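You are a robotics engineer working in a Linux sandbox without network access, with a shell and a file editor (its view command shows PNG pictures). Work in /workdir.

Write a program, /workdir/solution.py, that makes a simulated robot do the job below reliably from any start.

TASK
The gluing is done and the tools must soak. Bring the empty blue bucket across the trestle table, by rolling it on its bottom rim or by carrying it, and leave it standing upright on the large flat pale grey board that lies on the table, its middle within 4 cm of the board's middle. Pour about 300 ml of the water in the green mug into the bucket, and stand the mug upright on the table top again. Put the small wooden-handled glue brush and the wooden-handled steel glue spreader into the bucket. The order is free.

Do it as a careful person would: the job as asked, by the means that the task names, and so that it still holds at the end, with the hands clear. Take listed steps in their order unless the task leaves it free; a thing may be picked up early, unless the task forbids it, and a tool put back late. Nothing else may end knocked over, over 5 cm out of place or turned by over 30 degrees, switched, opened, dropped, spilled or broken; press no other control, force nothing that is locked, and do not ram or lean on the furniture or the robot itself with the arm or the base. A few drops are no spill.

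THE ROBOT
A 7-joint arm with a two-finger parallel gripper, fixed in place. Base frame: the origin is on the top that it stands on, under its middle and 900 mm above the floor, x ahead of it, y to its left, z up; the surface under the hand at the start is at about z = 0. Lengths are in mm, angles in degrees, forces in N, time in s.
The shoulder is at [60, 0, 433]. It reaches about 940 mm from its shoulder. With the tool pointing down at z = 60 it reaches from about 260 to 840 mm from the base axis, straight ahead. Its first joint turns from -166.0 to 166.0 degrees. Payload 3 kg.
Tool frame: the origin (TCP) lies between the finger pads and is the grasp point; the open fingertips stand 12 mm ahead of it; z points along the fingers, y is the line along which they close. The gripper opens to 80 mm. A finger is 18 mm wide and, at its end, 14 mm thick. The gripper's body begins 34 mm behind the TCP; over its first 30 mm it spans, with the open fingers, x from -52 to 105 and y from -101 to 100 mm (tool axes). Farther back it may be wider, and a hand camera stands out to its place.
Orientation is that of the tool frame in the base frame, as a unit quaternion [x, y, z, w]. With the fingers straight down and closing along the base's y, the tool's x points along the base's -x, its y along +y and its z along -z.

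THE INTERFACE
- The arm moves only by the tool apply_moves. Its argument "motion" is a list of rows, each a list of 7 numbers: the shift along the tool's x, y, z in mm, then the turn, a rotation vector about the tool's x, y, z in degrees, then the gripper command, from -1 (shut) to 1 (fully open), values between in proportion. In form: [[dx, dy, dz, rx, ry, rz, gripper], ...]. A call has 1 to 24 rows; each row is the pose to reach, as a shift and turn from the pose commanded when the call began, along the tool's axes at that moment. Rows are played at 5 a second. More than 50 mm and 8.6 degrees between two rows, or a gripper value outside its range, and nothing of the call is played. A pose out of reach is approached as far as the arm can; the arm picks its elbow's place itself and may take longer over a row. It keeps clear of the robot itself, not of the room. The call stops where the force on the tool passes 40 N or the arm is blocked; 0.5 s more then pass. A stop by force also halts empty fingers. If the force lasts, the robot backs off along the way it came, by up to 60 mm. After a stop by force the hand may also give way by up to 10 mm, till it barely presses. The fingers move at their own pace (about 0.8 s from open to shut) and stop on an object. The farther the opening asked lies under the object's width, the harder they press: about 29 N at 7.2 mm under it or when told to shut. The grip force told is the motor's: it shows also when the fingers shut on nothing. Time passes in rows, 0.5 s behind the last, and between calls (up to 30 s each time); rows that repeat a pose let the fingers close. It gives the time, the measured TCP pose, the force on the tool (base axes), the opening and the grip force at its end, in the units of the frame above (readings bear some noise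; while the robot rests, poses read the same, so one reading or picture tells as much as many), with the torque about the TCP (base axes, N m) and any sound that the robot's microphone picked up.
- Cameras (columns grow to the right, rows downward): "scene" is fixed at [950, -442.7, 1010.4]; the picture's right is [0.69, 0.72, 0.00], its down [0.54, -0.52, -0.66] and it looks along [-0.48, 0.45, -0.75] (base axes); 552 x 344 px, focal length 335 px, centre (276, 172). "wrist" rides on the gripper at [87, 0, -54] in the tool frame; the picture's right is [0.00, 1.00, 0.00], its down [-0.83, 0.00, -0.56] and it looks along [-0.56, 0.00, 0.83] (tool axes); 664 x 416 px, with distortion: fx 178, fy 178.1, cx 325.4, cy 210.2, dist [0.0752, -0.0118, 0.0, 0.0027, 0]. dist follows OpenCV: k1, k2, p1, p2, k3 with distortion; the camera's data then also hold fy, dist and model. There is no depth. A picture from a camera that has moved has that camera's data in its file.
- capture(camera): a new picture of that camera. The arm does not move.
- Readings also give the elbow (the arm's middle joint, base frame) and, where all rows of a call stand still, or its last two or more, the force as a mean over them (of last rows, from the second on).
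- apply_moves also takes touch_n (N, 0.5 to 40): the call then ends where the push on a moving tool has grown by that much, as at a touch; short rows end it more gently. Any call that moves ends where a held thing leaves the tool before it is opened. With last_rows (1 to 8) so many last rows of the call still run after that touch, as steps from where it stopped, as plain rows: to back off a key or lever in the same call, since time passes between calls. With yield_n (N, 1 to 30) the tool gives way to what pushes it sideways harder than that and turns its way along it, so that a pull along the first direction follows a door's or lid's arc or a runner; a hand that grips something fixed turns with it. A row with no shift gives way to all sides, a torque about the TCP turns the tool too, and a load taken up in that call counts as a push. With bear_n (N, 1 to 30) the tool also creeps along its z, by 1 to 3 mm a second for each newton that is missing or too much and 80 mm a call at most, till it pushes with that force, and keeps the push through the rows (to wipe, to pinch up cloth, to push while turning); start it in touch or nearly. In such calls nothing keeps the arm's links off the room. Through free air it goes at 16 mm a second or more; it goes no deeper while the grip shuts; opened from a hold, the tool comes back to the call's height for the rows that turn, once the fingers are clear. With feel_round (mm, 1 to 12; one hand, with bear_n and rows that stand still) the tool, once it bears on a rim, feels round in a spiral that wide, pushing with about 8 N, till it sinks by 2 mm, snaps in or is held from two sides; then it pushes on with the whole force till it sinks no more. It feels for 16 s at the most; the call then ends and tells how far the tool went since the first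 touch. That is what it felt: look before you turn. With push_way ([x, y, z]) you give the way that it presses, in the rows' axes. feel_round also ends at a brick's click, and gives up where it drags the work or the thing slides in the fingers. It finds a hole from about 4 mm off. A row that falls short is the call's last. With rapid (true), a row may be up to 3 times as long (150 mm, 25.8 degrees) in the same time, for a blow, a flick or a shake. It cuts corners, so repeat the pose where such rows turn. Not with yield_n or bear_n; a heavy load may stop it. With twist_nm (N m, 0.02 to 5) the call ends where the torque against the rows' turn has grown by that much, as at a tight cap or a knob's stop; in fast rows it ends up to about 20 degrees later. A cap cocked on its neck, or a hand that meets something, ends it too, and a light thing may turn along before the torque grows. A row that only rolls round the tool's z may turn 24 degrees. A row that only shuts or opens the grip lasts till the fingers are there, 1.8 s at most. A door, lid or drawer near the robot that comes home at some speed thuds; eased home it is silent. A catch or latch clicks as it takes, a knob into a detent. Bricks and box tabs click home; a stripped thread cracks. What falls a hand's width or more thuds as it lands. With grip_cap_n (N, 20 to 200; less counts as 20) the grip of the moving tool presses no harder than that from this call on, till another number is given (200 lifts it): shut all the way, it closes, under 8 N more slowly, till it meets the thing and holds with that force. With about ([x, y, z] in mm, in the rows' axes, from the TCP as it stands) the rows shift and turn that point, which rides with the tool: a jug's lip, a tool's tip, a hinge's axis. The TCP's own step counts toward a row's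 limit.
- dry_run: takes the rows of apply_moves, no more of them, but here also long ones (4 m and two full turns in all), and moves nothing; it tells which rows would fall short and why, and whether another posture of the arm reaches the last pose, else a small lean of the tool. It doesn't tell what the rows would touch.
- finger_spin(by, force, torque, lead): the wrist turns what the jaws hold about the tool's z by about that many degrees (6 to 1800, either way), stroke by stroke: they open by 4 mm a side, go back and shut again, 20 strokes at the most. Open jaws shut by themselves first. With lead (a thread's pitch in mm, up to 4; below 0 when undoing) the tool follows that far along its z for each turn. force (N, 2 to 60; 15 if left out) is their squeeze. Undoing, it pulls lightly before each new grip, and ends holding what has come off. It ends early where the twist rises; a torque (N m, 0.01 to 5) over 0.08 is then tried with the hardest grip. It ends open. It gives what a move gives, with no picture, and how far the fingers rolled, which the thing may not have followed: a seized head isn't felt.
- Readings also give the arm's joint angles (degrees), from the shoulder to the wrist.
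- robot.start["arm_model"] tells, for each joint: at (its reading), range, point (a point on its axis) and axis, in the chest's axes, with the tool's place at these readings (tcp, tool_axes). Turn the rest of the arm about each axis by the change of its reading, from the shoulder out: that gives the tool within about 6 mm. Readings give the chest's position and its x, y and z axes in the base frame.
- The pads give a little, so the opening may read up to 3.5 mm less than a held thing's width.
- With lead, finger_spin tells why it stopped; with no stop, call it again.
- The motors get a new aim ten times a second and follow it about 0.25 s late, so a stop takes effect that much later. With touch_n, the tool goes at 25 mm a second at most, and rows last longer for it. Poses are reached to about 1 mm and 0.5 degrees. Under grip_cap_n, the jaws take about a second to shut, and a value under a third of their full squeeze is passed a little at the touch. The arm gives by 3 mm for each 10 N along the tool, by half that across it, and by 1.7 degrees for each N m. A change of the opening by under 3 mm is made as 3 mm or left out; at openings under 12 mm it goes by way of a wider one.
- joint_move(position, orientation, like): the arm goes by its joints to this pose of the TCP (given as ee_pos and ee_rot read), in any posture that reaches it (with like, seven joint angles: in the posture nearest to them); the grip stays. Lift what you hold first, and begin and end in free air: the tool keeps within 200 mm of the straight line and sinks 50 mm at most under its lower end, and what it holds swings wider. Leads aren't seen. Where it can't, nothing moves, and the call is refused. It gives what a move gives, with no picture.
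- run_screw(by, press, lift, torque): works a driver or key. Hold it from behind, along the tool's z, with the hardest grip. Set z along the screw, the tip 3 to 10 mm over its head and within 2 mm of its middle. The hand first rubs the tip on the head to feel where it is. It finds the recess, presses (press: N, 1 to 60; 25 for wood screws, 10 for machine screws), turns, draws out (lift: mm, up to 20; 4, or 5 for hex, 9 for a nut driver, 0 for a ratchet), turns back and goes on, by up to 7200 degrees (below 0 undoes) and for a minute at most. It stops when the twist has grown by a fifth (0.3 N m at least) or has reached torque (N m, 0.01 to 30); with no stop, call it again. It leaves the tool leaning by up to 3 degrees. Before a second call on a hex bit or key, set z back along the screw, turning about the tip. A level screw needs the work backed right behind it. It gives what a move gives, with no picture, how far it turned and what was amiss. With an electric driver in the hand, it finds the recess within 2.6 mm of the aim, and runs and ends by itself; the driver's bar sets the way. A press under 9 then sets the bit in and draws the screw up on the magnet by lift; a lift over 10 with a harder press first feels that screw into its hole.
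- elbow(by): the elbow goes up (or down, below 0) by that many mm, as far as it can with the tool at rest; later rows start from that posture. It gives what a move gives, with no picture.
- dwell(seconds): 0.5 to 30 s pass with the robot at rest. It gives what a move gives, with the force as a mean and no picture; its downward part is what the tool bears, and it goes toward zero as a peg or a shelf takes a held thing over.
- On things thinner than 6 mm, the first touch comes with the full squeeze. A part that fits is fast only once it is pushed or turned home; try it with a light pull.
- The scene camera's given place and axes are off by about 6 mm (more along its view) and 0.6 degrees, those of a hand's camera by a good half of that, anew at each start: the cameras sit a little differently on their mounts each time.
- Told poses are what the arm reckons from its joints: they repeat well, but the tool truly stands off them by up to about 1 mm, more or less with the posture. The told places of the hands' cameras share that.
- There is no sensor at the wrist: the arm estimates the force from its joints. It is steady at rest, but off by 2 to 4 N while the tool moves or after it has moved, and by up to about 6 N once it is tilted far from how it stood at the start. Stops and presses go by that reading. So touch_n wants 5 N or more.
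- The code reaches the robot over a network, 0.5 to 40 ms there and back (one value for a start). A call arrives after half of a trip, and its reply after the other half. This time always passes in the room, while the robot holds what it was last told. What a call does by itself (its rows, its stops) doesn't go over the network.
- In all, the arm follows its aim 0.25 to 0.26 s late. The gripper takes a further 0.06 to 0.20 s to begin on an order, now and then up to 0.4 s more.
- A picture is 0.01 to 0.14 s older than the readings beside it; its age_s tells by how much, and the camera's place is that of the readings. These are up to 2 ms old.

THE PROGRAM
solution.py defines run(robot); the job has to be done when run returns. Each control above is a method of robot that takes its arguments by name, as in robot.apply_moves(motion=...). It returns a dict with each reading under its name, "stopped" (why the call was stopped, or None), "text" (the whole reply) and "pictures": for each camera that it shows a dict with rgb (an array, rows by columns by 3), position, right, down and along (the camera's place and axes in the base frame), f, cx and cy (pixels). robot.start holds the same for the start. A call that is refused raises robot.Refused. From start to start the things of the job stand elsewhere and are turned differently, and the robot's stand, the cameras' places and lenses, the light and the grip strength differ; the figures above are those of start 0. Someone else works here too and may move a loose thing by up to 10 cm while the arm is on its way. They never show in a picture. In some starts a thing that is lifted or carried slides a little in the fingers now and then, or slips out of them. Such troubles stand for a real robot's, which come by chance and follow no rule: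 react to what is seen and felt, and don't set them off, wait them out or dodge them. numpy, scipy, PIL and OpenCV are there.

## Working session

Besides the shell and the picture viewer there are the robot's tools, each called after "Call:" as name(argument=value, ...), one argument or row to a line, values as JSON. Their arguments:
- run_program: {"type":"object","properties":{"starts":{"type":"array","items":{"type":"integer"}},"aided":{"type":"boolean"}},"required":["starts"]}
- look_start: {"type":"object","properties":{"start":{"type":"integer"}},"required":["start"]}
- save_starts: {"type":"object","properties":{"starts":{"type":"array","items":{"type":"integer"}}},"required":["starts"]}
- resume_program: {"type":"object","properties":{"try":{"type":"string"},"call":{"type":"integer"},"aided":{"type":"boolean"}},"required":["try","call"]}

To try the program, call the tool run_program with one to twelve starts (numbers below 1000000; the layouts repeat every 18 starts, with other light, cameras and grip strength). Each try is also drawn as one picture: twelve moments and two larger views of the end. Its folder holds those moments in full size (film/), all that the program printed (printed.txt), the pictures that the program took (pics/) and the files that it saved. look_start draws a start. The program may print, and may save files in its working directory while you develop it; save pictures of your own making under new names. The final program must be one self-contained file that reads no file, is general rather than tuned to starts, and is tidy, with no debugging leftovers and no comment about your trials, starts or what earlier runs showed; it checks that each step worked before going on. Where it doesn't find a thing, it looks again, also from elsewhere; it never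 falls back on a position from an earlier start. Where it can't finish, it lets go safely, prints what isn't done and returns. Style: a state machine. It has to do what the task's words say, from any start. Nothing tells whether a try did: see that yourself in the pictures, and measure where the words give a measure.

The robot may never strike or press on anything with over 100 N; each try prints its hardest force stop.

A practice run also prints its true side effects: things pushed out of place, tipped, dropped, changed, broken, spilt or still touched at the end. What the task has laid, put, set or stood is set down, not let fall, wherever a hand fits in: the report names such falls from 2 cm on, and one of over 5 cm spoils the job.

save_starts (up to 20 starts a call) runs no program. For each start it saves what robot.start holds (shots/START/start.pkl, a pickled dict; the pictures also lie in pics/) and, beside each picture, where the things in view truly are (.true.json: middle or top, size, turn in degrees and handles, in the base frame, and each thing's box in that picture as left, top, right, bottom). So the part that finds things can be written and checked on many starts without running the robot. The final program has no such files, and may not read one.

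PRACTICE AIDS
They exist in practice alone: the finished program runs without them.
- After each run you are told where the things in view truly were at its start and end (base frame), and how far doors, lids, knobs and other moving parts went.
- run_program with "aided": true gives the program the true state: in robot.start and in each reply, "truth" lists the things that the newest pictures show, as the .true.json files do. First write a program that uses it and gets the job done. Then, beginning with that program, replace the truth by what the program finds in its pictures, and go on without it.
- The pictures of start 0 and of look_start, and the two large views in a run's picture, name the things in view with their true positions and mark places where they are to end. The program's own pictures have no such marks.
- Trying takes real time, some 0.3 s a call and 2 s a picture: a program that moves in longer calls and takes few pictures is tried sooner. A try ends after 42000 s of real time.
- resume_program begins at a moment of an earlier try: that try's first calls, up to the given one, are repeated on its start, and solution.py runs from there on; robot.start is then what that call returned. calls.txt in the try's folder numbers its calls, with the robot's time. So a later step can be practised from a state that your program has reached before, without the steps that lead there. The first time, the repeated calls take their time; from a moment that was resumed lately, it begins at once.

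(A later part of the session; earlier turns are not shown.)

Call:
run_program(
  starts=[0,1,2,3,16,17],
  aided=true,
)

```text
start 0: the program ran to its end; ended at 436 s after 230 calls; force stops 0; side effects: none; picture: runs/010_start0/film.png
truly, at the start (base frame, mm): washing bucket middle [444.0, -147.0, 125.0], turned 153.0 degrees; board offcut middle [150.0, 477.0, 4.0], turned -69.0 degrees; mug middle [370.0, 109.0, 60.0], turned 46.0 degrees; trestle table top [359.0, 58.0, 0.0], turned -127.0 degrees; glue brush middle [870.0, 110.0, 8.0], turned -45.0 degrees; glue spreader middle [649.0, 252.0, 9.0], turned -35.0 degrees
truly, at the end (base frame, mm): washing bucket middle [140.0, 477.0, 133.0], turned -122.0 degrees; board offcut middle [150.0, 477.0, 4.0], turned -69.0 degrees; mug middle [371.0, 110.0, 60.0], turned 45.0 degrees; trestle table top [359.0, 58.0, 0.0], turned -127.0 degrees; glue brush middle [144.0, 475.0, 38.0], turned -96.0 degrees; glue spreader middle [89.0, 493.0, 108.0], turned -178.0 degrees
truly, parts that move: washing bucket handle turns from -132 (shut) to 132 (open) degrees: 131.6 at the start, 131.6 to 131.6 on the way, 131.6 at the end
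Done: the bucket is 5 mm from the board's middle and holds about 300 ml and both tools.

start 1: the program ran to its end; ended at 232 s after 172 calls; force stops 0; side effects: none; picture: runs/010_start1/film.png
truly, at the start (base frame, mm): washing bucket middle [457.0, -31.0, 125.0], turned 136.0 degrees; board offcut middle [64.0, 416.0, 4.0], turned -48.0 degrees; mug middle [405.0, 233.0, 60.0], turned 95.0 degrees; trestle table top [324.0, 93.0, 0.0], turned -127.0 degrees; glue brush middle [803.0, 115.0, 8.0], turned 97.0 degrees; glue spreader middle [566.0, 291.0, 9.0], turned 134.0 degrees
truly, at the end (base frame, mm): washing bucket middle [457.0, -31.0, 125.0], turned 136.0 degrees; board offcut middle [64.0, 416.0, 4.0], turned -48.0 degrees; mug middle [405.0, 233.0, 60.0], turned 95.0 degrees; trestle table top [324.0, 93.0, 0.0], turned -127.0 degrees; glue brush middle [803.0, 115.0, 8.0], turned 97.0 degrees; glue spreader middle [566.0, 291.0, 9.0], turned 134.0 degrees
truly, parts that move: washing bucket handle turns from -132 (shut) to 132 (open) degrees: 131.6 at the start, 131.6 to 131.6 on the way, 131.6 at the end
Setback in inspect_board: it found no way there; nothing moved
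Setback in inspect_board: it found no way there; nothing moved
Setback in inspect_board: it found no way there; nothing moved
Setback in inspect_board: it found no way there; nothing moved
Setback in inspect_board: it found no way there; nothing moved
Setback in inspect_board: it found no way there; nothing moved
Setback in inspect_board: it found no way there; nothing moved
Setback in inspect_board: it found no way there; nothing moved
Setback in inspect_board: it found no way there; nothing moved
Setback in inspect_board: it found no way there; nothing moved
Setback in inspect_board: it found no way there; nothing moved
Setback in inspect_board: it found no way there; nothing moved
Not done: the bucket isn't on the board's middle; about 0 ml were poured instead of 300; the glue brush isn't in the bucket; the glue spreader isn't in the bucket

start 2: the program ran to its end; ended at 581 s after 301 calls; force stops 0; side effects: glue brush was let fall 3 cm into its place; picture: runs/010_start2/film.png
truly, at the start (base frame, mm): washing bucket middle [359.0, -166.0, 125.0], turned -90.0 degrees; board offcut middle [148.0, 465.0, 4.0], turned -35.0 degrees; mug middle [493.0, 269.0, 60.0], turned 25.0 degrees; glue brush middle [862.0, 55.0, 8.0], turned 144.0 degrees; glue spreader middle [629.0, 196.0, 9.0], turned 53.0 degrees
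truly, at the end (base frame, mm): washing bucket middle [138.0, 462.0, 133.0], turned 8.0 degrees; board offcut middle [148.0, 465.0, 4.0], turned -35.0 degrees; mug middle [361.0, 131.0, 60.0], turned -26.0 degrees; trestle table top [359.0, 58.0, 0.0], turned -127.0 degrees; glue brush middle [100.0, 495.0, 113.0], turned -94.0 degrees; glue spreader middle [138.0, 459.0, 56.0], turned -96.0 degrees; washing bucket handle middle [153.0, 363.0, 101.0], turned to 131.6 degrees (shut -132.0, open 132.0)
truly, parts that move: washing bucket handle turns from -132 (shut) to 132 (open) degrees: 131.6 at the start, 131.6 to 131.6 on the way, 131.6 at the end
Setback in soak_tool: the glue brush has slid in the fingers
Setback in soak_tool: the glue brush has slid in the fingers
Setback in soak_tool: the glue brush has slid in the fingers
Done: the bucket is 4 mm from the board's middle and holds about 300 ml and both tools.

start 3: the program ran to its end; ended at 416 s after 213 calls; force stops 0; side effects: none; picture: runs/010_start3/film.png
truly, at the start (base frame, mm): washing bucket middle [273.0, -436.0, 125.0], turned 2.0 degrees; board offcut middle [303.0, 300.0, 4.0], turned 98.0 degrees; mug middle [478.0, -202.0, 60.0], turned 63.0 degrees; trestle table top [295.0, -163.0, 0.0], turned -172.0 degrees; glue brush middle [633.0, -483.0, 8.0], turned -101.0 degrees; glue spreader middle [638.0, -231.0, 9.0], turned -80.0 degrees
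truly, at the end (base frame, mm): washing bucket middle [305.0, 299.0, 133.0], turned 106.0 degrees; board offcut middle [303.0, 300.0, 4.0], turned 98.0 degrees; mug middle [329.0, -127.0, 60.0], turned 22.0 degrees; trestle table top [295.0, -163.0, 0.0], turned -172.0 degrees; glue brush middle [305.0, 298.0, 33.0], turned -134.0 degrees; glue spreader middle [305.0, 302.0, 57.0], turned 107.0 degrees; washing bucket handle middle [401.0, 327.0, 101.0], turned to 131.6 degrees (shut -132.0, open 132.0)
truly, parts that move: washing bucket handle turns from -132 (shut) to 132 (open) degrees: 131.6 at the start, 131.6 to 131.6 on the way, 131.6 at the end
Setback in grip_tool: the glue brush no longer lies where it was
Done: the bucket is 6 mm from the board's middle and holds about 300 ml and both tools.

start 16: the program ran to its end; ended at 527 s after 284 calls; force stops 0; side effects: none; picture: runs/010_start16/film.png
truly, at the start (base frame, mm): washing bucket middle [132.0, -412.0, 125.0], turned -162.0 degrees; board offcut middle [403.0, 239.0, 4.0], turned 86.0 degrees; mug middle [374.0, -246.0, 60.0], turned 177.0 degrees; trestle table top [295.0, -263.0, 0.0], turned -172.0 degrees; glue brush middle [645.0, -557.0, 8.0], turned -114.0 degrees; glue spreader middle [606.0, -317.0, 9.0], turned -119.0 degrees
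truly, at the end (base frame, mm): washing bucket middle [396.0, 242.0, 133.0], turned -56.0 degrees; board offcut middle [403.0, 239.0, 4.0], turned 86.0 degrees; mug middle [375.0, -248.0, 60.0], turned 176.0 degrees; trestle table top [295.0, -263.0, 0.0], turned -172.0 degrees; glue brush middle [392.0, 244.0, 31.0], turned -131.0 degrees; glue spreader middle [397.0, 245.0, 56.0], turned 105.0 degrees; washing bucket handle middle [312.0, 187.0, 101.0], turned to 131.6 degrees (shut -132.0, open 132.0)
truly, parts that move: washing bucket handle turns from -132 (shut) to 132 (open) degrees: 131.6 at the start, 131.6 to 131.6 on the way, 131.6 at the end
Setback in grip_tool: the glue brush no longer lies where it was
Setback in grip_tool: it found no way there; nothing moved
Setback in grip_tool: stopped in row 7: the held thing left the tool; the commanded pose is now the measured one
Setback in soak_tool: the glue brush has slid in the fingers
Done: the bucket is 4 mm from the board's middle and holds about 300 ml and both tools.

start 17: the program ran to its end; ended at 453 s after 236 calls; force stops 0; side effects: none; picture: runs/010_start17/film.png
truly, at the start (base frame, mm): washing bucket middle [395.0, -180.0, 125.0], turned 149.0 degrees; board offcut middle [180.0, 319.0, 4.0], turned -34.0 degrees; mug middle [487.0, 123.0, 60.0], turned 21.0 degrees; trestle table top [430.0, -13.0, 0.0], turned -127.0 degrees; glue brush middle [924.0, 25.0, 8.0], turned -18.0 degrees; glue spreader middle [679.0, 104.0, 9.0], turned -140.0 degrees
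truly, at the end (base frame, mm): washing bucket middle [184.0, 339.0, 133.0], turned -134.0 degrees; board offcut middle [180.0, 319.0, 4.0], turned -34.0 degrees; mug middle [486.0, 126.0, 60.0], turned 21.0 degrees; trestle table top [430.0, -13.0, 0.0], turned -127.0 degrees; glue brush middle [172.0, 284.0, 103.0], turned -121.0 degrees; glue spreader middle [149.0, 374.0, 105.0], turned 121.0 degrees
truly, parts that move: washing bucket handle turns from -132 (shut) to 132 (open) degrees: 131.6 at the start, 131.6 to 131.6 on the way, 131.6 at the end
Setback in return_mug: the arm fell short of its aim
Done: the bucket is 20 mm from the board's middle and holds about 303 ml and both tools.
```

```bash
cd /workdir; for s in 0 2 3 16 17; do echo == $s; grep -E "likeness|SETBACK|tool_in_hand|before laying|outline_fit" runs/010_start$s/log.txt | cut -c1-200; done; grep -B6 -m1 REFUSED runs/010_start1/log.txt | cut -c1-220; grep -B4 -m1 REFUSED runs/010_start16/log.txt | cut -c1-220
```

```text
== 0
[  41.8 c22]   outline_fit bucket => (0.97, [ 440.9 -151.7    0. ]) (0.1s)
[  46.6 c25]   outline_fit bucket => (0.98, [ 455.7 -140.1    0. ]) (0.1s)
[  51.5 c28]   likeness washing bucket true [456.0, -138.0, 290.0] yaw 147.0 tilt 3 => 0.86 (0.0s)
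[ 115.3 c61]   outline_fit mug => (0.72, [384.8 125.8   0. ]) (0.1s)
[ 125.0 c67]   likeness mug true [371.0, 111.0, 171.0] yaw 45.0 tilt 0 => 0.99 (0.0s)
[ 136.5 c71]   likeness mug true [181.0, 475.0, 389.0] yaw 101.0 tilt 0 => 0.98 (0.0s)
[ 136.5 c71]   outline_fit bucket => (0.96, [139.6 478.3   8. ]) (0.1s)
[ 213.7 c110]   before laying glue brush true [872.0, 110.0, 136.0] yaw -46.0 tilt 2 [856.  125.  149.7]
[ 274.5 c142]   outline_fit bucket => (0.97, [138.  476.9   8. ]) (0.1s)
[ 274.5 c142]   tool_in_hand glue brush true [308.0, 310.0, 474.0] yaw 60.0 tilt 29 => (0.87, [130.2   0.  121.6], 44.80) (0.1s)
[ 279.5 c144]   tool_in_hand glue brush true [135.0, 450.0, 444.0] yaw -99.0 tilt 75 => (0.43, [131.3   0.  118. ], 44.00) (0.1s)
[ 333.8 c173]   before laying glue spreader true [650.0, 254.0, 139.0] yaw -35.0 tilt 1 [678.5 234.3 144.1]
[ 392.9 c205]   outline_fit bucket => (0.96, [137.7 477.9   8. ]) (0.1s)
[ 392.9 c205]   tool_in_hand glue spreader true [303.0, 302.0, 473.0] yaw 60.0 tilt 28 => (0.97, [145.    0.  128.6], 51.00) (0.1s)
[ 395.9 c207]   tool_in_hand glue spreader true [110.0, 502.0, 436.0] yaw 140.0 tilt 81 => (0.73, [134.3   0.  149.6], 42.00) (0.1s)
[ 399.0 c209]   outline_fit bucket => (0.96, [137.7 478.7   8. ]) (0.1s)
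[ 399.0 c209]   tool_in_hand glue spreader true [304.0, 301.0, 472.0] yaw 60.0 tilt 28 => (0.96, [146.4   0.  127. ], 51.80) (0.1s)
[ 402.1 c211]   tool_in_hand glue spreader true [109.0, 503.0, 436.0] yaw 138.0 tilt 82 => (0.73, [138.    0.  144.4], 46.00) (0.1s)
== 2
[  40.7 c22]   outline_fit bucket => (0.98, [ 356.3 -170.3    0. ]) (0.1s)
[  45.7 c25]   outline_fit bucket => (0.97, [ 357.9 -172.3    0. ]) (0.1s)
[  50.7 c28]   likeness washing bucket true [359.0, -168.0, 299.0] yaw -90.0 tilt 2 => 0.98 (0.0s)
[ 113.7 c61]   outline_fit mug => (0.71, [514.2 277.4   0. ]) (0.1s)
[ 123.2 c67]   likeness mug true [493.0, 270.0, 171.0] yaw 24.0 tilt 0 => 0.98 (0.0s)
[ 134.8 c71]   likeness mug true [101.0, 472.0, 387.0] yaw 69.0 tilt 1 => 0.96 (0.0s)
[ 134.8 c71]   outline_fit bucket => (0.96, [138.3 462.9   8. ]) (0.1s)
[ 223.0 c112]   outline_fit bucket => (0.96, [138.6 462.8   8. ]) (0.1s)
[ 223.0 c112]   tool_in_hand glue brush true [305.0, 292.0, 475.0] yaw 60.0 tilt 28 => (0.92, [139.5   0.  112.9], 52.80) (0.1s)
[ 228.0 c114]   tool_in_hand glue brush true [131.0, 420.0, 442.0] yaw -104.0 tilt 82 => (0.26, [135.4   0.  109.2], 47.00) (0.1s)
[ 228.0 c114] SETBACK soak_tool the glue brush has slid in the fingers
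[ 228.0 c115]   before laying glue brush true [132.0, 420.0, 442.0] yaw -104.0 tilt 82 [130.5 418.  521.1]
[ 288.6 c147]   outline_fit bucket => (0.97, [140.1 461.1   8. ]) (0.1s)
[ 288.6 c147]   tool_in_hand glue brush true [305.0, 293.0, 474.0] yaw 60.0 tilt 28 => (0.90, [134.4   0.  115.8], 47.60) (0.1s)
[ 293.6 c149]   tool_in_hand glue brush true [133.0, 429.0, 442.0] yaw -100.0 tilt 78 => (0.34, [135.6   0.  114.6], 46.80) (0.1s)
[ 293.6 c149] SETBACK soak_tool the glue brush has slid in the fingers
[ 293.6 c150]   before laying glue brush true [133.0, 430.0, 442.0] yaw -101.0 tilt 78 [131.8 421.9 519.6]
[ 354.9 c182]   outline_fit bucket => (0.96, [138.5 462.8   8. ]) (0.1s)
[ 354.9 c182]   tool_in_hand glue brush true [305.0, 293.0, 474.0] yaw 60.0 tilt 28 => (0.91, [137.7   0.  114.5], 52.40) (0.1s)
[ 359.9 c184]   tool_in_hand glue brush true [131.0, 421.0, 442.0] yaw -100.0 tilt 82 => (0.21, [136.6   0.  114.2], 49.80) (0.1s)
[ 359.9 c184] SETBACK soak_tool the glue brush has slid in the fingers
[ 359.9 c185]   before laying glue brush true [130.0, 420.0, 442.0] yaw -100.0 tilt 82 [130.8 419.1 520.3]
[ 415.3 c215]   before laying glue spreader true [631.0, 195.0, 139.0] yaw 53.0 tilt 0 [653.1 223.7 143.9]
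[ 476.2 c247]   outline_fit bucket => (0.96, [138.7 462.7   8. ]) (0.1s)
[ 476.2 c247]   tool_in_hand glue spreader true [301.0, 286.0, 471.0] yaw 60.0 tilt 28 => (0.94, [143.6   0.  129.9], 48.00) (0.1s)
[ 481.2 c249]   tool_in_hand glue spreader true [134.0, 432.0, 434.0] yaw -102.0 tilt 78 => (0.66, [136.9   0.  142. ], 45.20) (0.1s)
[ 542.3 c280]   outline_fit bucket => (0.96, [140.9 461.    8. ]) (0.1s)
[ 542.3 c280]   tool_in_hand glue brush true [306.0, 293.0, 474.0] yaw 60.0 tilt 28 => (0.93, [138.4   0.  112.4], 54.00) (0.1s)
[ 545.4 c282]   tool_in_hand glue brush true [102.0, 492.0, 443.0] yaw 140.0 tilt 84 => (0.52, [134.1   0.  117.1], 49.80) (0.1s)
== 3
[  44.1 c22]   outline_fit bucket => (0.97, [ 273.  -432.5    0. ]) (0.1s)
[  49.1 c25]   outline_fit bucket => (0.97, [ 277.  -438.1    0. ]) (0.1s)
[  55.0 c28]   likeness washing bucket true [272.0, -438.0, 298.0] yaw 4.0 tilt 1 => 0.96 (0.0s)
[ 120.7 c60]   outline_fit mug => (0.72, [ 490.1 -183.5    0. ]) (0.1s)
[ 130.6 c66]   likeness mug true [475.0, -203.0, 170.0] yaw 60.0 tilt 0 => 0.98 (0.0s)
[ 143.7 c70]   likeness mug true [263.0, 304.0, 388.0] yaw 65.0 tilt 0 => 0.97 (0.0s)
[ 143.7 c70]   outline_fit bucket => (0.95, [303.2 300.4   8. ]) (0.1s)
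[ 221.4 c109]   before laying glue brush true [633.0, -484.0, 138.0] yaw -100.0 tilt 0 [ 631.3 -493.   145.9]
[ 269.4 c133] SETBACK grip_tool the glue brush no longer lies where it was
[ 314.2 c159]   outline_fit bucket => (0.96, [303.4 302.9   8. ]) (0.1s)
[ 314.2 c159]   tool_in_hand glue brush true [138.0, 469.0, 472.0] yaw -121.0 tilt 28 => (0.85, [135.7   0.  118.8], 49.00) (0.1s)
[ 316.6 c161]   tool_in_hand glue brush true [281.0, 270.0, 442.0] yaw -131.0 tilt 79 => (0.65, [138.8   0.  115.2], 53.00) (0.1s)
[ 379.2 c192]   outline_fit bucket => (0.96, [303.6 302.6   8. ]) (0.1s)
[ 379.2 c192]   tool_in_hand glue spreader true [141.0, 476.0, 471.0] yaw -120.0 tilt 28 => (0.93, [137.5   0.  144.3], 43.20) (0.1s)
[ 382.1 c194]   tool_in_hand glue spreader true [299.0, 317.0, 436.0] yaw 111.0 tilt 73 => (0.57, [135.4   0.  156.6], 43.20) (0.1s)
== 16
[  43.9 c22]   outline_fit bucket => (0.98, [ 127.8 -413.8    0. ]) (0.1s)
[  48.7 c25]   outline_fit bucket => (0.99, [ 127.4 -417.8    0. ]) (0.1s)
[  53.8 c28]   likeness washing bucket true [129.0, -413.0, 295.0] yaw -160.0 tilt 0 => 0.98 (0.0s)
[ 117.9 c61]   outline_fit mug => (0.98, [ 354.9 -243.5    0. ]) (0.1s)
[ 127.4 c67]   likeness mug true [375.0, -248.0, 170.0] yaw 176.0 tilt 0 => 0.99 (0.0s)
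[ 139.0 c71]   likeness mug true [438.0, 220.0, 388.0] yaw -148.0 tilt 0 => 0.98 (0.0s)
[ 139.0 c71]   outline_fit bucket => (0.98, [397.1 239.6   8. ]) (0.1s)
[ 207.1 c104] SETBACK grip_tool the glue brush no longer lies where it was
[ 246.5 c128]   before laying glue brush true [611.0, -492.0, 138.0] yaw -123.0 tilt 0 [ 611.2 -491.3  144. ]
[ 318.2 c169] SETBACK grip_tool stopped in row 7: the held thing left the tool; the commanded pose is now the measured one
[ 361.5 c195]   outline_fit bucket => (0.97, [395.6 241.    8. ]) (0.1s)
[ 361.5 c195]   tool_in_hand glue brush true [336.0, 12.0, 466.0] yaw 0.0 tilt 34 => (0.62, [126.6   0.  121.9], 44.00) (0.1s)
[ 366.8 c197]   tool_in_hand glue brush true [370.0, 219.0, 441.0] yaw -141.0 tilt 79 => (0.37, [125.    0.  130.1], 42.80) (0.1s)
[ 366.8 c197] SETBACK soak_tool the glue brush has slid in the fingers
[ 366.8 c198]   before laying glue brush true [370.0, 219.0, 442.0] yaw -141.0 tilt 79 [366.2 216.4 519.8]
[ 426.3 c230]   outline_fit bucket => (0.96, [395.9 240.8   8. ]) (0.1s)
[ 426.3 c230]   tool_in_hand glue brush true [335.0, 11.0, 470.0] yaw 0.0 tilt 31 => (0.66, [128.2   0.  120.3], 44.00) (0.1s)
[ 431.6 c232]   tool_in_hand glue brush true [372.0, 221.0, 443.0] yaw -140.0 tilt 77 => (0.43, [127.2   0.  129.4], 43.20) (0.1s)
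[ 489.9 c263]   outline_fit bucket => (0.97, [395.6 238.7   8. ]) (0.1s)
[ 489.9 c263]   tool_in_hand glue spreader true [324.0, 11.0, 471.0] yaw 0.0 tilt 28 => (0.85, [132.7   0.  147.4], 38.40) (0.1s)
[ 492.9 c265]   tool_in_hand glue spreader true [395.0, 250.0, 438.0] yaw 100.0 tilt 68 => (0.75, [129.8   0.  161. ], 38.00) (0.1s)
== 17
[  41.4 c22]   outline_fit bucket => (0.96, [ 395.2 -183.7    0. ]) (0.1s)
[  46.2 c25]   outline_fit bucket => (0.98, [ 402.4 -169.7    0. ]) (0.1s)
[  51.2 c28]   likeness washing bucket true [408.0, -168.0, 293.0] yaw 141.0 tilt 1 => 0.90 (0.0s)
[ 109.3 c59]   outline_fit mug => (0.84, [510.3 132.7   0. ]) (0.1s)
[ 118.9 c65]   likeness mug true [486.0, 124.0, 170.0] yaw 22.0 tilt 0 => 0.99 (0.0s)
[ 129.4 c68]   likeness mug true [137.0, 326.0, 388.0] yaw 68.0 tilt 0 => 0.96 (0.0s)
[ 129.4 c68]   outline_fit bucket => (0.95, [183.3 340.    8. ]) (0.1s)
[ 150.0 c75] SETBACK return_mug the arm fell short of its aim
[ 235.4 c121]   before laying glue brush true [924.0, 24.0, 137.0] yaw -18.0 tilt 0 [876.1  39.3 146. ]
[ 297.4 c153]   outline_fit bucket => (0.96, [184.7 338.    8. ]) (0.1s)
[ 297.4 c153]   tool_in_hand glue brush true [352.0, 171.0, 473.0] yaw 60.0 tilt 28 => (0.89, [131.5   0.  116.5], 46.80) (0.1s)
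[ 302.1 c155]   tool_in_hand glue brush true [173.0, 309.0, 443.0] yaw -109.0 tilt 77 => (0.65, [133.3   0.  123. ], 47.00) (0.1s)
[ 358.6 c184]   before laying glue spreader true [678.0, 105.0, 138.0] yaw -140.0 tilt 0 [668.4  96.5 145.7]
[ 416.7 c216]   outline_fit bucket => (0.96, [186.6 337.7   8. ]) (0.1s)
[ 416.7 c216]   tool_in_hand glue spreader true [349.0, 163.0, 472.0] yaw 60.0 tilt 28 => (0.93, [146.4   0.  123.1], 53.20) (0.1s)
[ 419.3 c218]   tool_in_hand glue spreader true [158.0, 372.0, 435.0] yaw 131.0 tilt 83 => (0.65, [146.4   0.  127.2], 50.80) (0.1s)
[  23.6 c14]   find_round bucket => [456.7 -30.    0. ] (0.1s)
[  23.6 c14] STATE inspect_board
[  23.6 c14]   rank 1 -> 1 None q [ 46.  -8.   5. 109.   2.  96.   4.] (0.0s)
[  29.0 c15]    joint_move 0 {} -> [339.4 360.  543.1] w 80.1 F [-0.5  0.2  0. ] q [ 44  -8   6 109   2  96   4]  
[  29.0 c16]   capture {'camera': 'wrist'} pic 8 {washing bucket: ([457. -31. 125.], 136.00), board offcut: ([ 64. 416.   4.], -48.00), mug: ([405. 233.  60.], 95.00), glue brush: ([803. 115.   8.], 97.00), glue spreader
[  29.0 c16]   rank 1 -> 1 None q [115.   5.  10.  93.   1.  99.   6.] (0.0s)
[  29.0 c17]   REFUSED joint_move it found no way there; nothing moved
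[ 283.0 c146]   capture {'camera': 'wrist'} pic 48 {washing bucket: ([396. 241. 133.], -57.00), board offcut: ([403. 239.   4.], 86.00), mug: ([ 375. -248.   60.], 176.00), glue brush: ([ 195. -420.    8.], -180.00), glu
[ 283.0 c146]   find_round bucket => [398.  243.7   0. ] (0.1s)
[ 283.0 c146] STATE grip_tool
[ 283.0 c146]   rank 1 -> 1 (78.00, 0, -36.00, 0) q [-85. -24. -11. 136.  33.  73.  74.] (0.0s)
[ 283.0 c147]   REFUSED joint_move it found no way there; nothing moved
```

View /workdir/runs/010_start0/film.png

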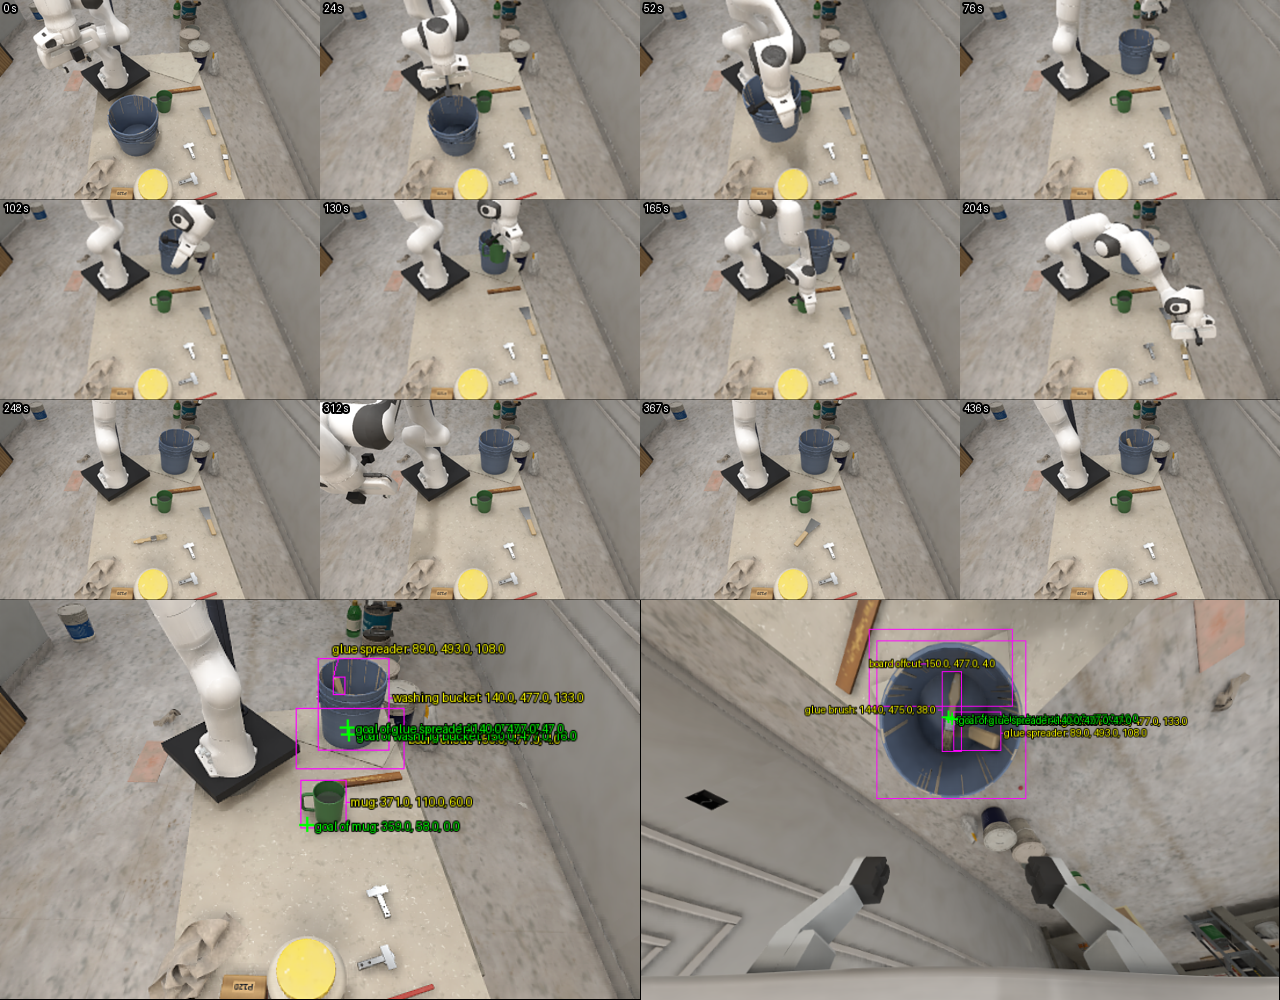

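```bash
cd /workdir && ls && wc -l src/* dev/* && cat build.sh && cat src/a_head* src/b_view*
```

```text
__pycache__
build.sh
dev
pics
runs
shots
solution.py
src
start0
   102 src/a_head.py
   110 src/b_view.py
   125 src/c_round.py
    38 src/d_mug.py
    59 src/e_board.py
   131 src/f_tools.py
   207 src/g_arm.py
    74 src/h_grips.py
   492 src/i_job.py
    48 dev/base.py
    24 dev/common.py
    21 dev/data.py
    31 dev/e1.py
    60 dev/e2.py
    27 dev/e3.py
    53 dev/e4.py
    59 dev/e5.py
    19 dev/e6.py
    33 dev/e7.py
    71 dev/kin.py
     3 dev/lg.sh
    14 dev/lib.py
     4 dev/load.py
     4 dev/pics.py
    13 dev/t1.py
    12 dev/t10.py
    36 dev/t11.py
    15 dev/t12.py
    37 dev/t13.py
    15 dev/t14.py
    48 dev/t15.py
    17 dev/t16.py
     8 dev/t17.py
    12 dev/t2.py
     8 dev/t3.py
    17 dev/t4.py
    26 dev/t5.py
    12 dev/t6.py
    14 dev/t7.py
    12 dev/t8.py
    19 dev/t9.py
   112 dev/tail.py
    48 dev/view.py
  2290 total
#!/bin/bash
# build.sh final | pour | nopour
cd /workdir
cat src/[a-z]_*.py > solution.py
if [ "$1" != final ]; then
  echo "NO_POUR = $([ "$1" = nopour ] && echo True || echo False); VERBOSE = True" >> solution.py
  echo "STATES = '$(python3 - <<'P'
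import re
s=open('/workdir/src/i_job.py').read()
names=set(re.findall(r'(?:return|else|=) self\.(\w+)(?=\s|$)',s))
defs=set(re.findall(r'def (\w+)\(self\):',s))
print(' '.join(sorted(names&defs)))
P
)'" >> solution.py
  cat dev/tail.py >> solution.py
fi
python3 -m py_compile solution.py && grep '^STATES' solution.py; awk 'length>120 && FILENAME ~ /src/ {print FILENAME": "FNR}' src/*.py
"""Stand the bucket on the board, pour 300 ml of water into it and put the two glue tools in to soak.

Lengths are in mm, angles in degrees, places in the robot's base frame.
"""
from collections import Counter, namedtuple
from itertools import product

import cv2
import numpy as np
from scipy import ndimage
from scipy.optimize import least_squares
from scipy.spatial import ConvexHull
from scipy.spatial.transform import Rotation


class Setback(Exception):
    """A step didn't go as it should."""


# ---------------------------------------------------------------- geometry

UP = np.array([0.0, 0.0, 1.0])
Pose = namedtuple("Pose", "place axes")


def unit(vector):
    vector = np.asarray(vector, float)
    return vector / np.linalg.norm(vector)


def wrap(angle):
    return (angle + 180) % 360 - 180


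def heading(angle):
    """The level unit vector (or vectors) at this angle from the x axis."""
    angle = np.radians(angle)
    return np.stack([np.cos(angle), np.sin(angle), 0 * angle], -1)


def bearing(vector):
    return float(np.degrees(np.arctan2(vector[1], vector[0])))


def span(vectors):
    """The level length of a vector (or of vectors)."""
    return np.hypot(vectors[..., 0], vectors[..., 1])


def at_height(place, height):
    return np.array([place[0], place[1], height], float)


def turn(axis, angle):
    return Rotation.from_rotvec(unit(axis) * np.radians(angle)).as_matrix()


def turn_between(start, end):
    """The rotation vector, in degrees and in the first axes, that leads from them to the second."""
    return np.degrees(Rotation.from_matrix(start.T @ end).as_rotvec())


def pointing(yaw, lean=0.0):
    """Hand axes with the fingers leaning from straight down toward yaw and the camera on the other side."""
    sine, cosine = np.sin(np.radians(lean)), np.cos(np.radians(lean))
    way = heading(yaw)
    return np.column_stack([-cosine * way - sine * UP, [-way[1], way[0], 0.0], sine * way - cosine * UP])


def raised(pose, by):
    return Pose(pose.place + UP * by, pose.axes)


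def overhead(pose, height):
    """The pose taken up to this height, and drawn in where it lies too far out to be reached there."""
    return Pose(at_height(pose.place * min(1.0, 660 / span(pose.place)), height), pose.axes)


def straight(start, end, count):
    """Even steps from one pose to another."""
    rotation = np.radians(turn_between(start.axes, end.axes))
    return [Pose(start.place + (end.place - start.place) * part,
                 start.axes @ Rotation.from_rotvec(rotation * part).as_matrix())
            for part in np.arange(1, count + 1) / count]


def swing(start, end, count):
    """Even steps from one pose to another on an arc round the robot."""
    first, last = ((bearing(pose.place), span(pose.place)) for pose in (start, end))
    polar = np.linspace(first, last, count + 1)[1:]
    return [Pose(at_height(heading(angle) * radius, pose.place[2]), pose.axes)
            for (angle, radius), pose in zip(polar, straight(start, end, count))]


def climb(score, start, steps, rounds):
    """The best score near the start and where it is, by ever finer grids."""
    offsets = np.array(list(product((-2, -1, 0, 1, 2), repeat=len(start)))) * np.asarray(steps, float)
    for _ in range(rounds):
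        scores = score(start + offsets)
        start, offsets = start + offsets[np.argmax(scores)], offsets / 2.5
    return scores.max(), start


# ---------------------------------------------------------------- pictures

class View:
    """One picture with its camera's geometry and its colour measures."""

    def __init__(self, picture, hand=None, opening=0.0):
        self.told_origin = np.array(picture["position"], float)
        self.told_axes = np.array([unit(picture[key]) for key in ("right", "down", "along")])
        self.origin, self.axes = self.told_origin, self.told_axes
        self.focal = np.array([picture["f"], picture.get("fy") or picture["f"]], float)
        self.centre = np.array([picture["cx"], picture["cy"]], float) - 0.5
        self.dist = np.zeros(5) if picture.get("dist") is None else np.array(picture["dist"], float)
        rgb = cv2.GaussianBlur(np.asarray(picture["rgb"], np.float32)[..., :3], (0, 0), 0.6)
        self.pixels = np.stack(np.meshgrid(np.arange(rgb.shape[1]), np.arange(rgb.shape[0])), -1).astype(float)
        level = rgb.mean(2)
        pale = (level > np.percentile(level, 50)) & (level < 245)
        rgb /= np.median(rgb[pale] / level[pale, None], axis=0)
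        self.hand = hand
        self.hidden = np.zeros(level.shape, bool) if hand is None else self._behind_hand(opening)
        red, green, blue = (np.ascontiguousarray(layer) for layer in np.moveaxis(rgb, 2, 0))
        self.light = np.log((red + green + blue) / 3 + 8)
        self.table_light = np.percentile(self.light[~self.hidden], 75)
        self.blue = (blue - red) / (blue + red + 16)
        self.green = (green - np.maximum(red, blue)) / (green + 10)
        self.yellow = (np.minimum(1.15 * red, green) - blue) / (green + 10)
        self.warm = (red - blue) / (red + 10)
        self.tool_warmth = np.where(self.green > 0.1, np.nan, np.maximum(self.warm, -0.07))

    def _behind_hand(self, opening):
        """The pixels that may show the fingers or the gripper's body."""
        camera, rays = (self.origin - self.hand.place) @ self.hand.axes, self.rays(self.pixels) @ self.hand.axes
        hidden = np.zeros(rays.shape[:2], bool)
        for x in (12.0, 0.0, -12.0):
            hit = camera + rays * ((x - camera[0]) / np.minimum(rays[..., :1], -1e-3))
            side, ahead = np.abs(hit[..., 1]) - opening / 2, hit[..., 2]
            hidden |= (ahead < 21) & (side > -7) & (side < 24 + (12 - ahead) * 0.9) | (ahead < -19)
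        return hidden

    def mounted(self, error):
        """Allow for how the camera sits on its mount: a shift and a turn in its own axes."""
        self.origin = self.told_origin + error[:3] @ self.told_axes
        self.axes = Rotation.from_rotvec(np.radians(error[3:])).as_matrix().T @ self.told_axes
        return self

    def _distort(self, xy):
        k1, k2, p1, p2, k3 = self.dist
        x, y = xy[..., 0], xy[..., 1]
        rr = x * x + y * y
        radial = 1 + rr * (k1 + rr * (k2 + rr * k3))
        return np.stack([x * radial + 2 * p1 * x * y + p2 * (rr + 2 * x * x),
                         y * radial + p1 * (rr + 2 * y * y) + 2 * p2 * x * y], -1)

    def project(self, points):
        """Pixels of base-frame points; those outside the lens's field land far off the picture."""
        local = (np.asarray(points, float) - self.origin) @ self.axes.T
        xy = local[..., :2] / np.maximum(local[..., 2:], 1e-3)
        inside = (xy ** 2).sum(-1, keepdims=True) < 4.8
        return np.where(inside, self._distort(np.where(inside, xy, 0)) * self.focal + self.centre, -1e4)

    def rays(self, pixels):
        seen = (np.asarray(pixels, float) - self.centre) / self.focal
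        xy = seen.copy()
        for _ in range(8):
            xy += (seen - self._distort(xy)) * 0.85
        return np.concatenate([xy, np.ones(xy.shape[:-1] + (1,))], -1) @ self.axes

    def on_plane(self, pixels, height):
        rays = self.rays(pixels)
        return self.origin + rays * ((height - self.origin[2]) / np.minimum(rays[..., 2:], -1e-3))

    def sample(self, image, points):
        """The image where it shows these points, NaN where it doesn't."""
        pixels = self.project(points).astype(np.float32)
        image = np.where(self.hidden, np.nan, image).astype(np.float32)
        values = cv2.remap(image, pixels.reshape(-1, pixels.shape[-2], 2), None, cv2.INTER_LINEAR, borderValue=np.nan)
        return values.reshape(pixels.shape[:-1])


class Grid:
    """A square of level cells round a place; rows run along y and columns along x."""

    def __init__(self, middle, reach, cell):
        steps = np.arange(-int(reach / cell), int(reach / cell) + 1) * float(cell)
        x, y = np.meshgrid(middle[0] + steps, middle[1] + steps)
        self.cell = cell
        self.points = np.stack([x, y, 0 * x], -1)

    def at(self, height):
        return self.points + UP * height

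    def disc(self, radius):
        steps = np.arange(-int(radius / self.cell), int(radius / self.cell) + 1) * self.cell
        return (np.hypot(*np.meshgrid(steps, steps)) <= radius).astype(np.float32)

    def read(self, image, points):
        """The image's values at the cells nearest to these points."""
        index = np.rint((np.asarray(points)[..., :2] - self.points[0, 0, :2]) / self.cell).astype(int)
        index = np.clip(index, 0, len(self.points) - 1)
        return image[index[..., 1], index[..., 0]]


def correlate(image, kernel):
    return cv2.filter2D(np.asarray(image, np.float32), -1, np.asarray(kernel, np.float32),
                        borderType=cv2.BORDER_CONSTANT)


def peak(image):
    return np.unravel_index(np.argmax(image), image.shape)
```

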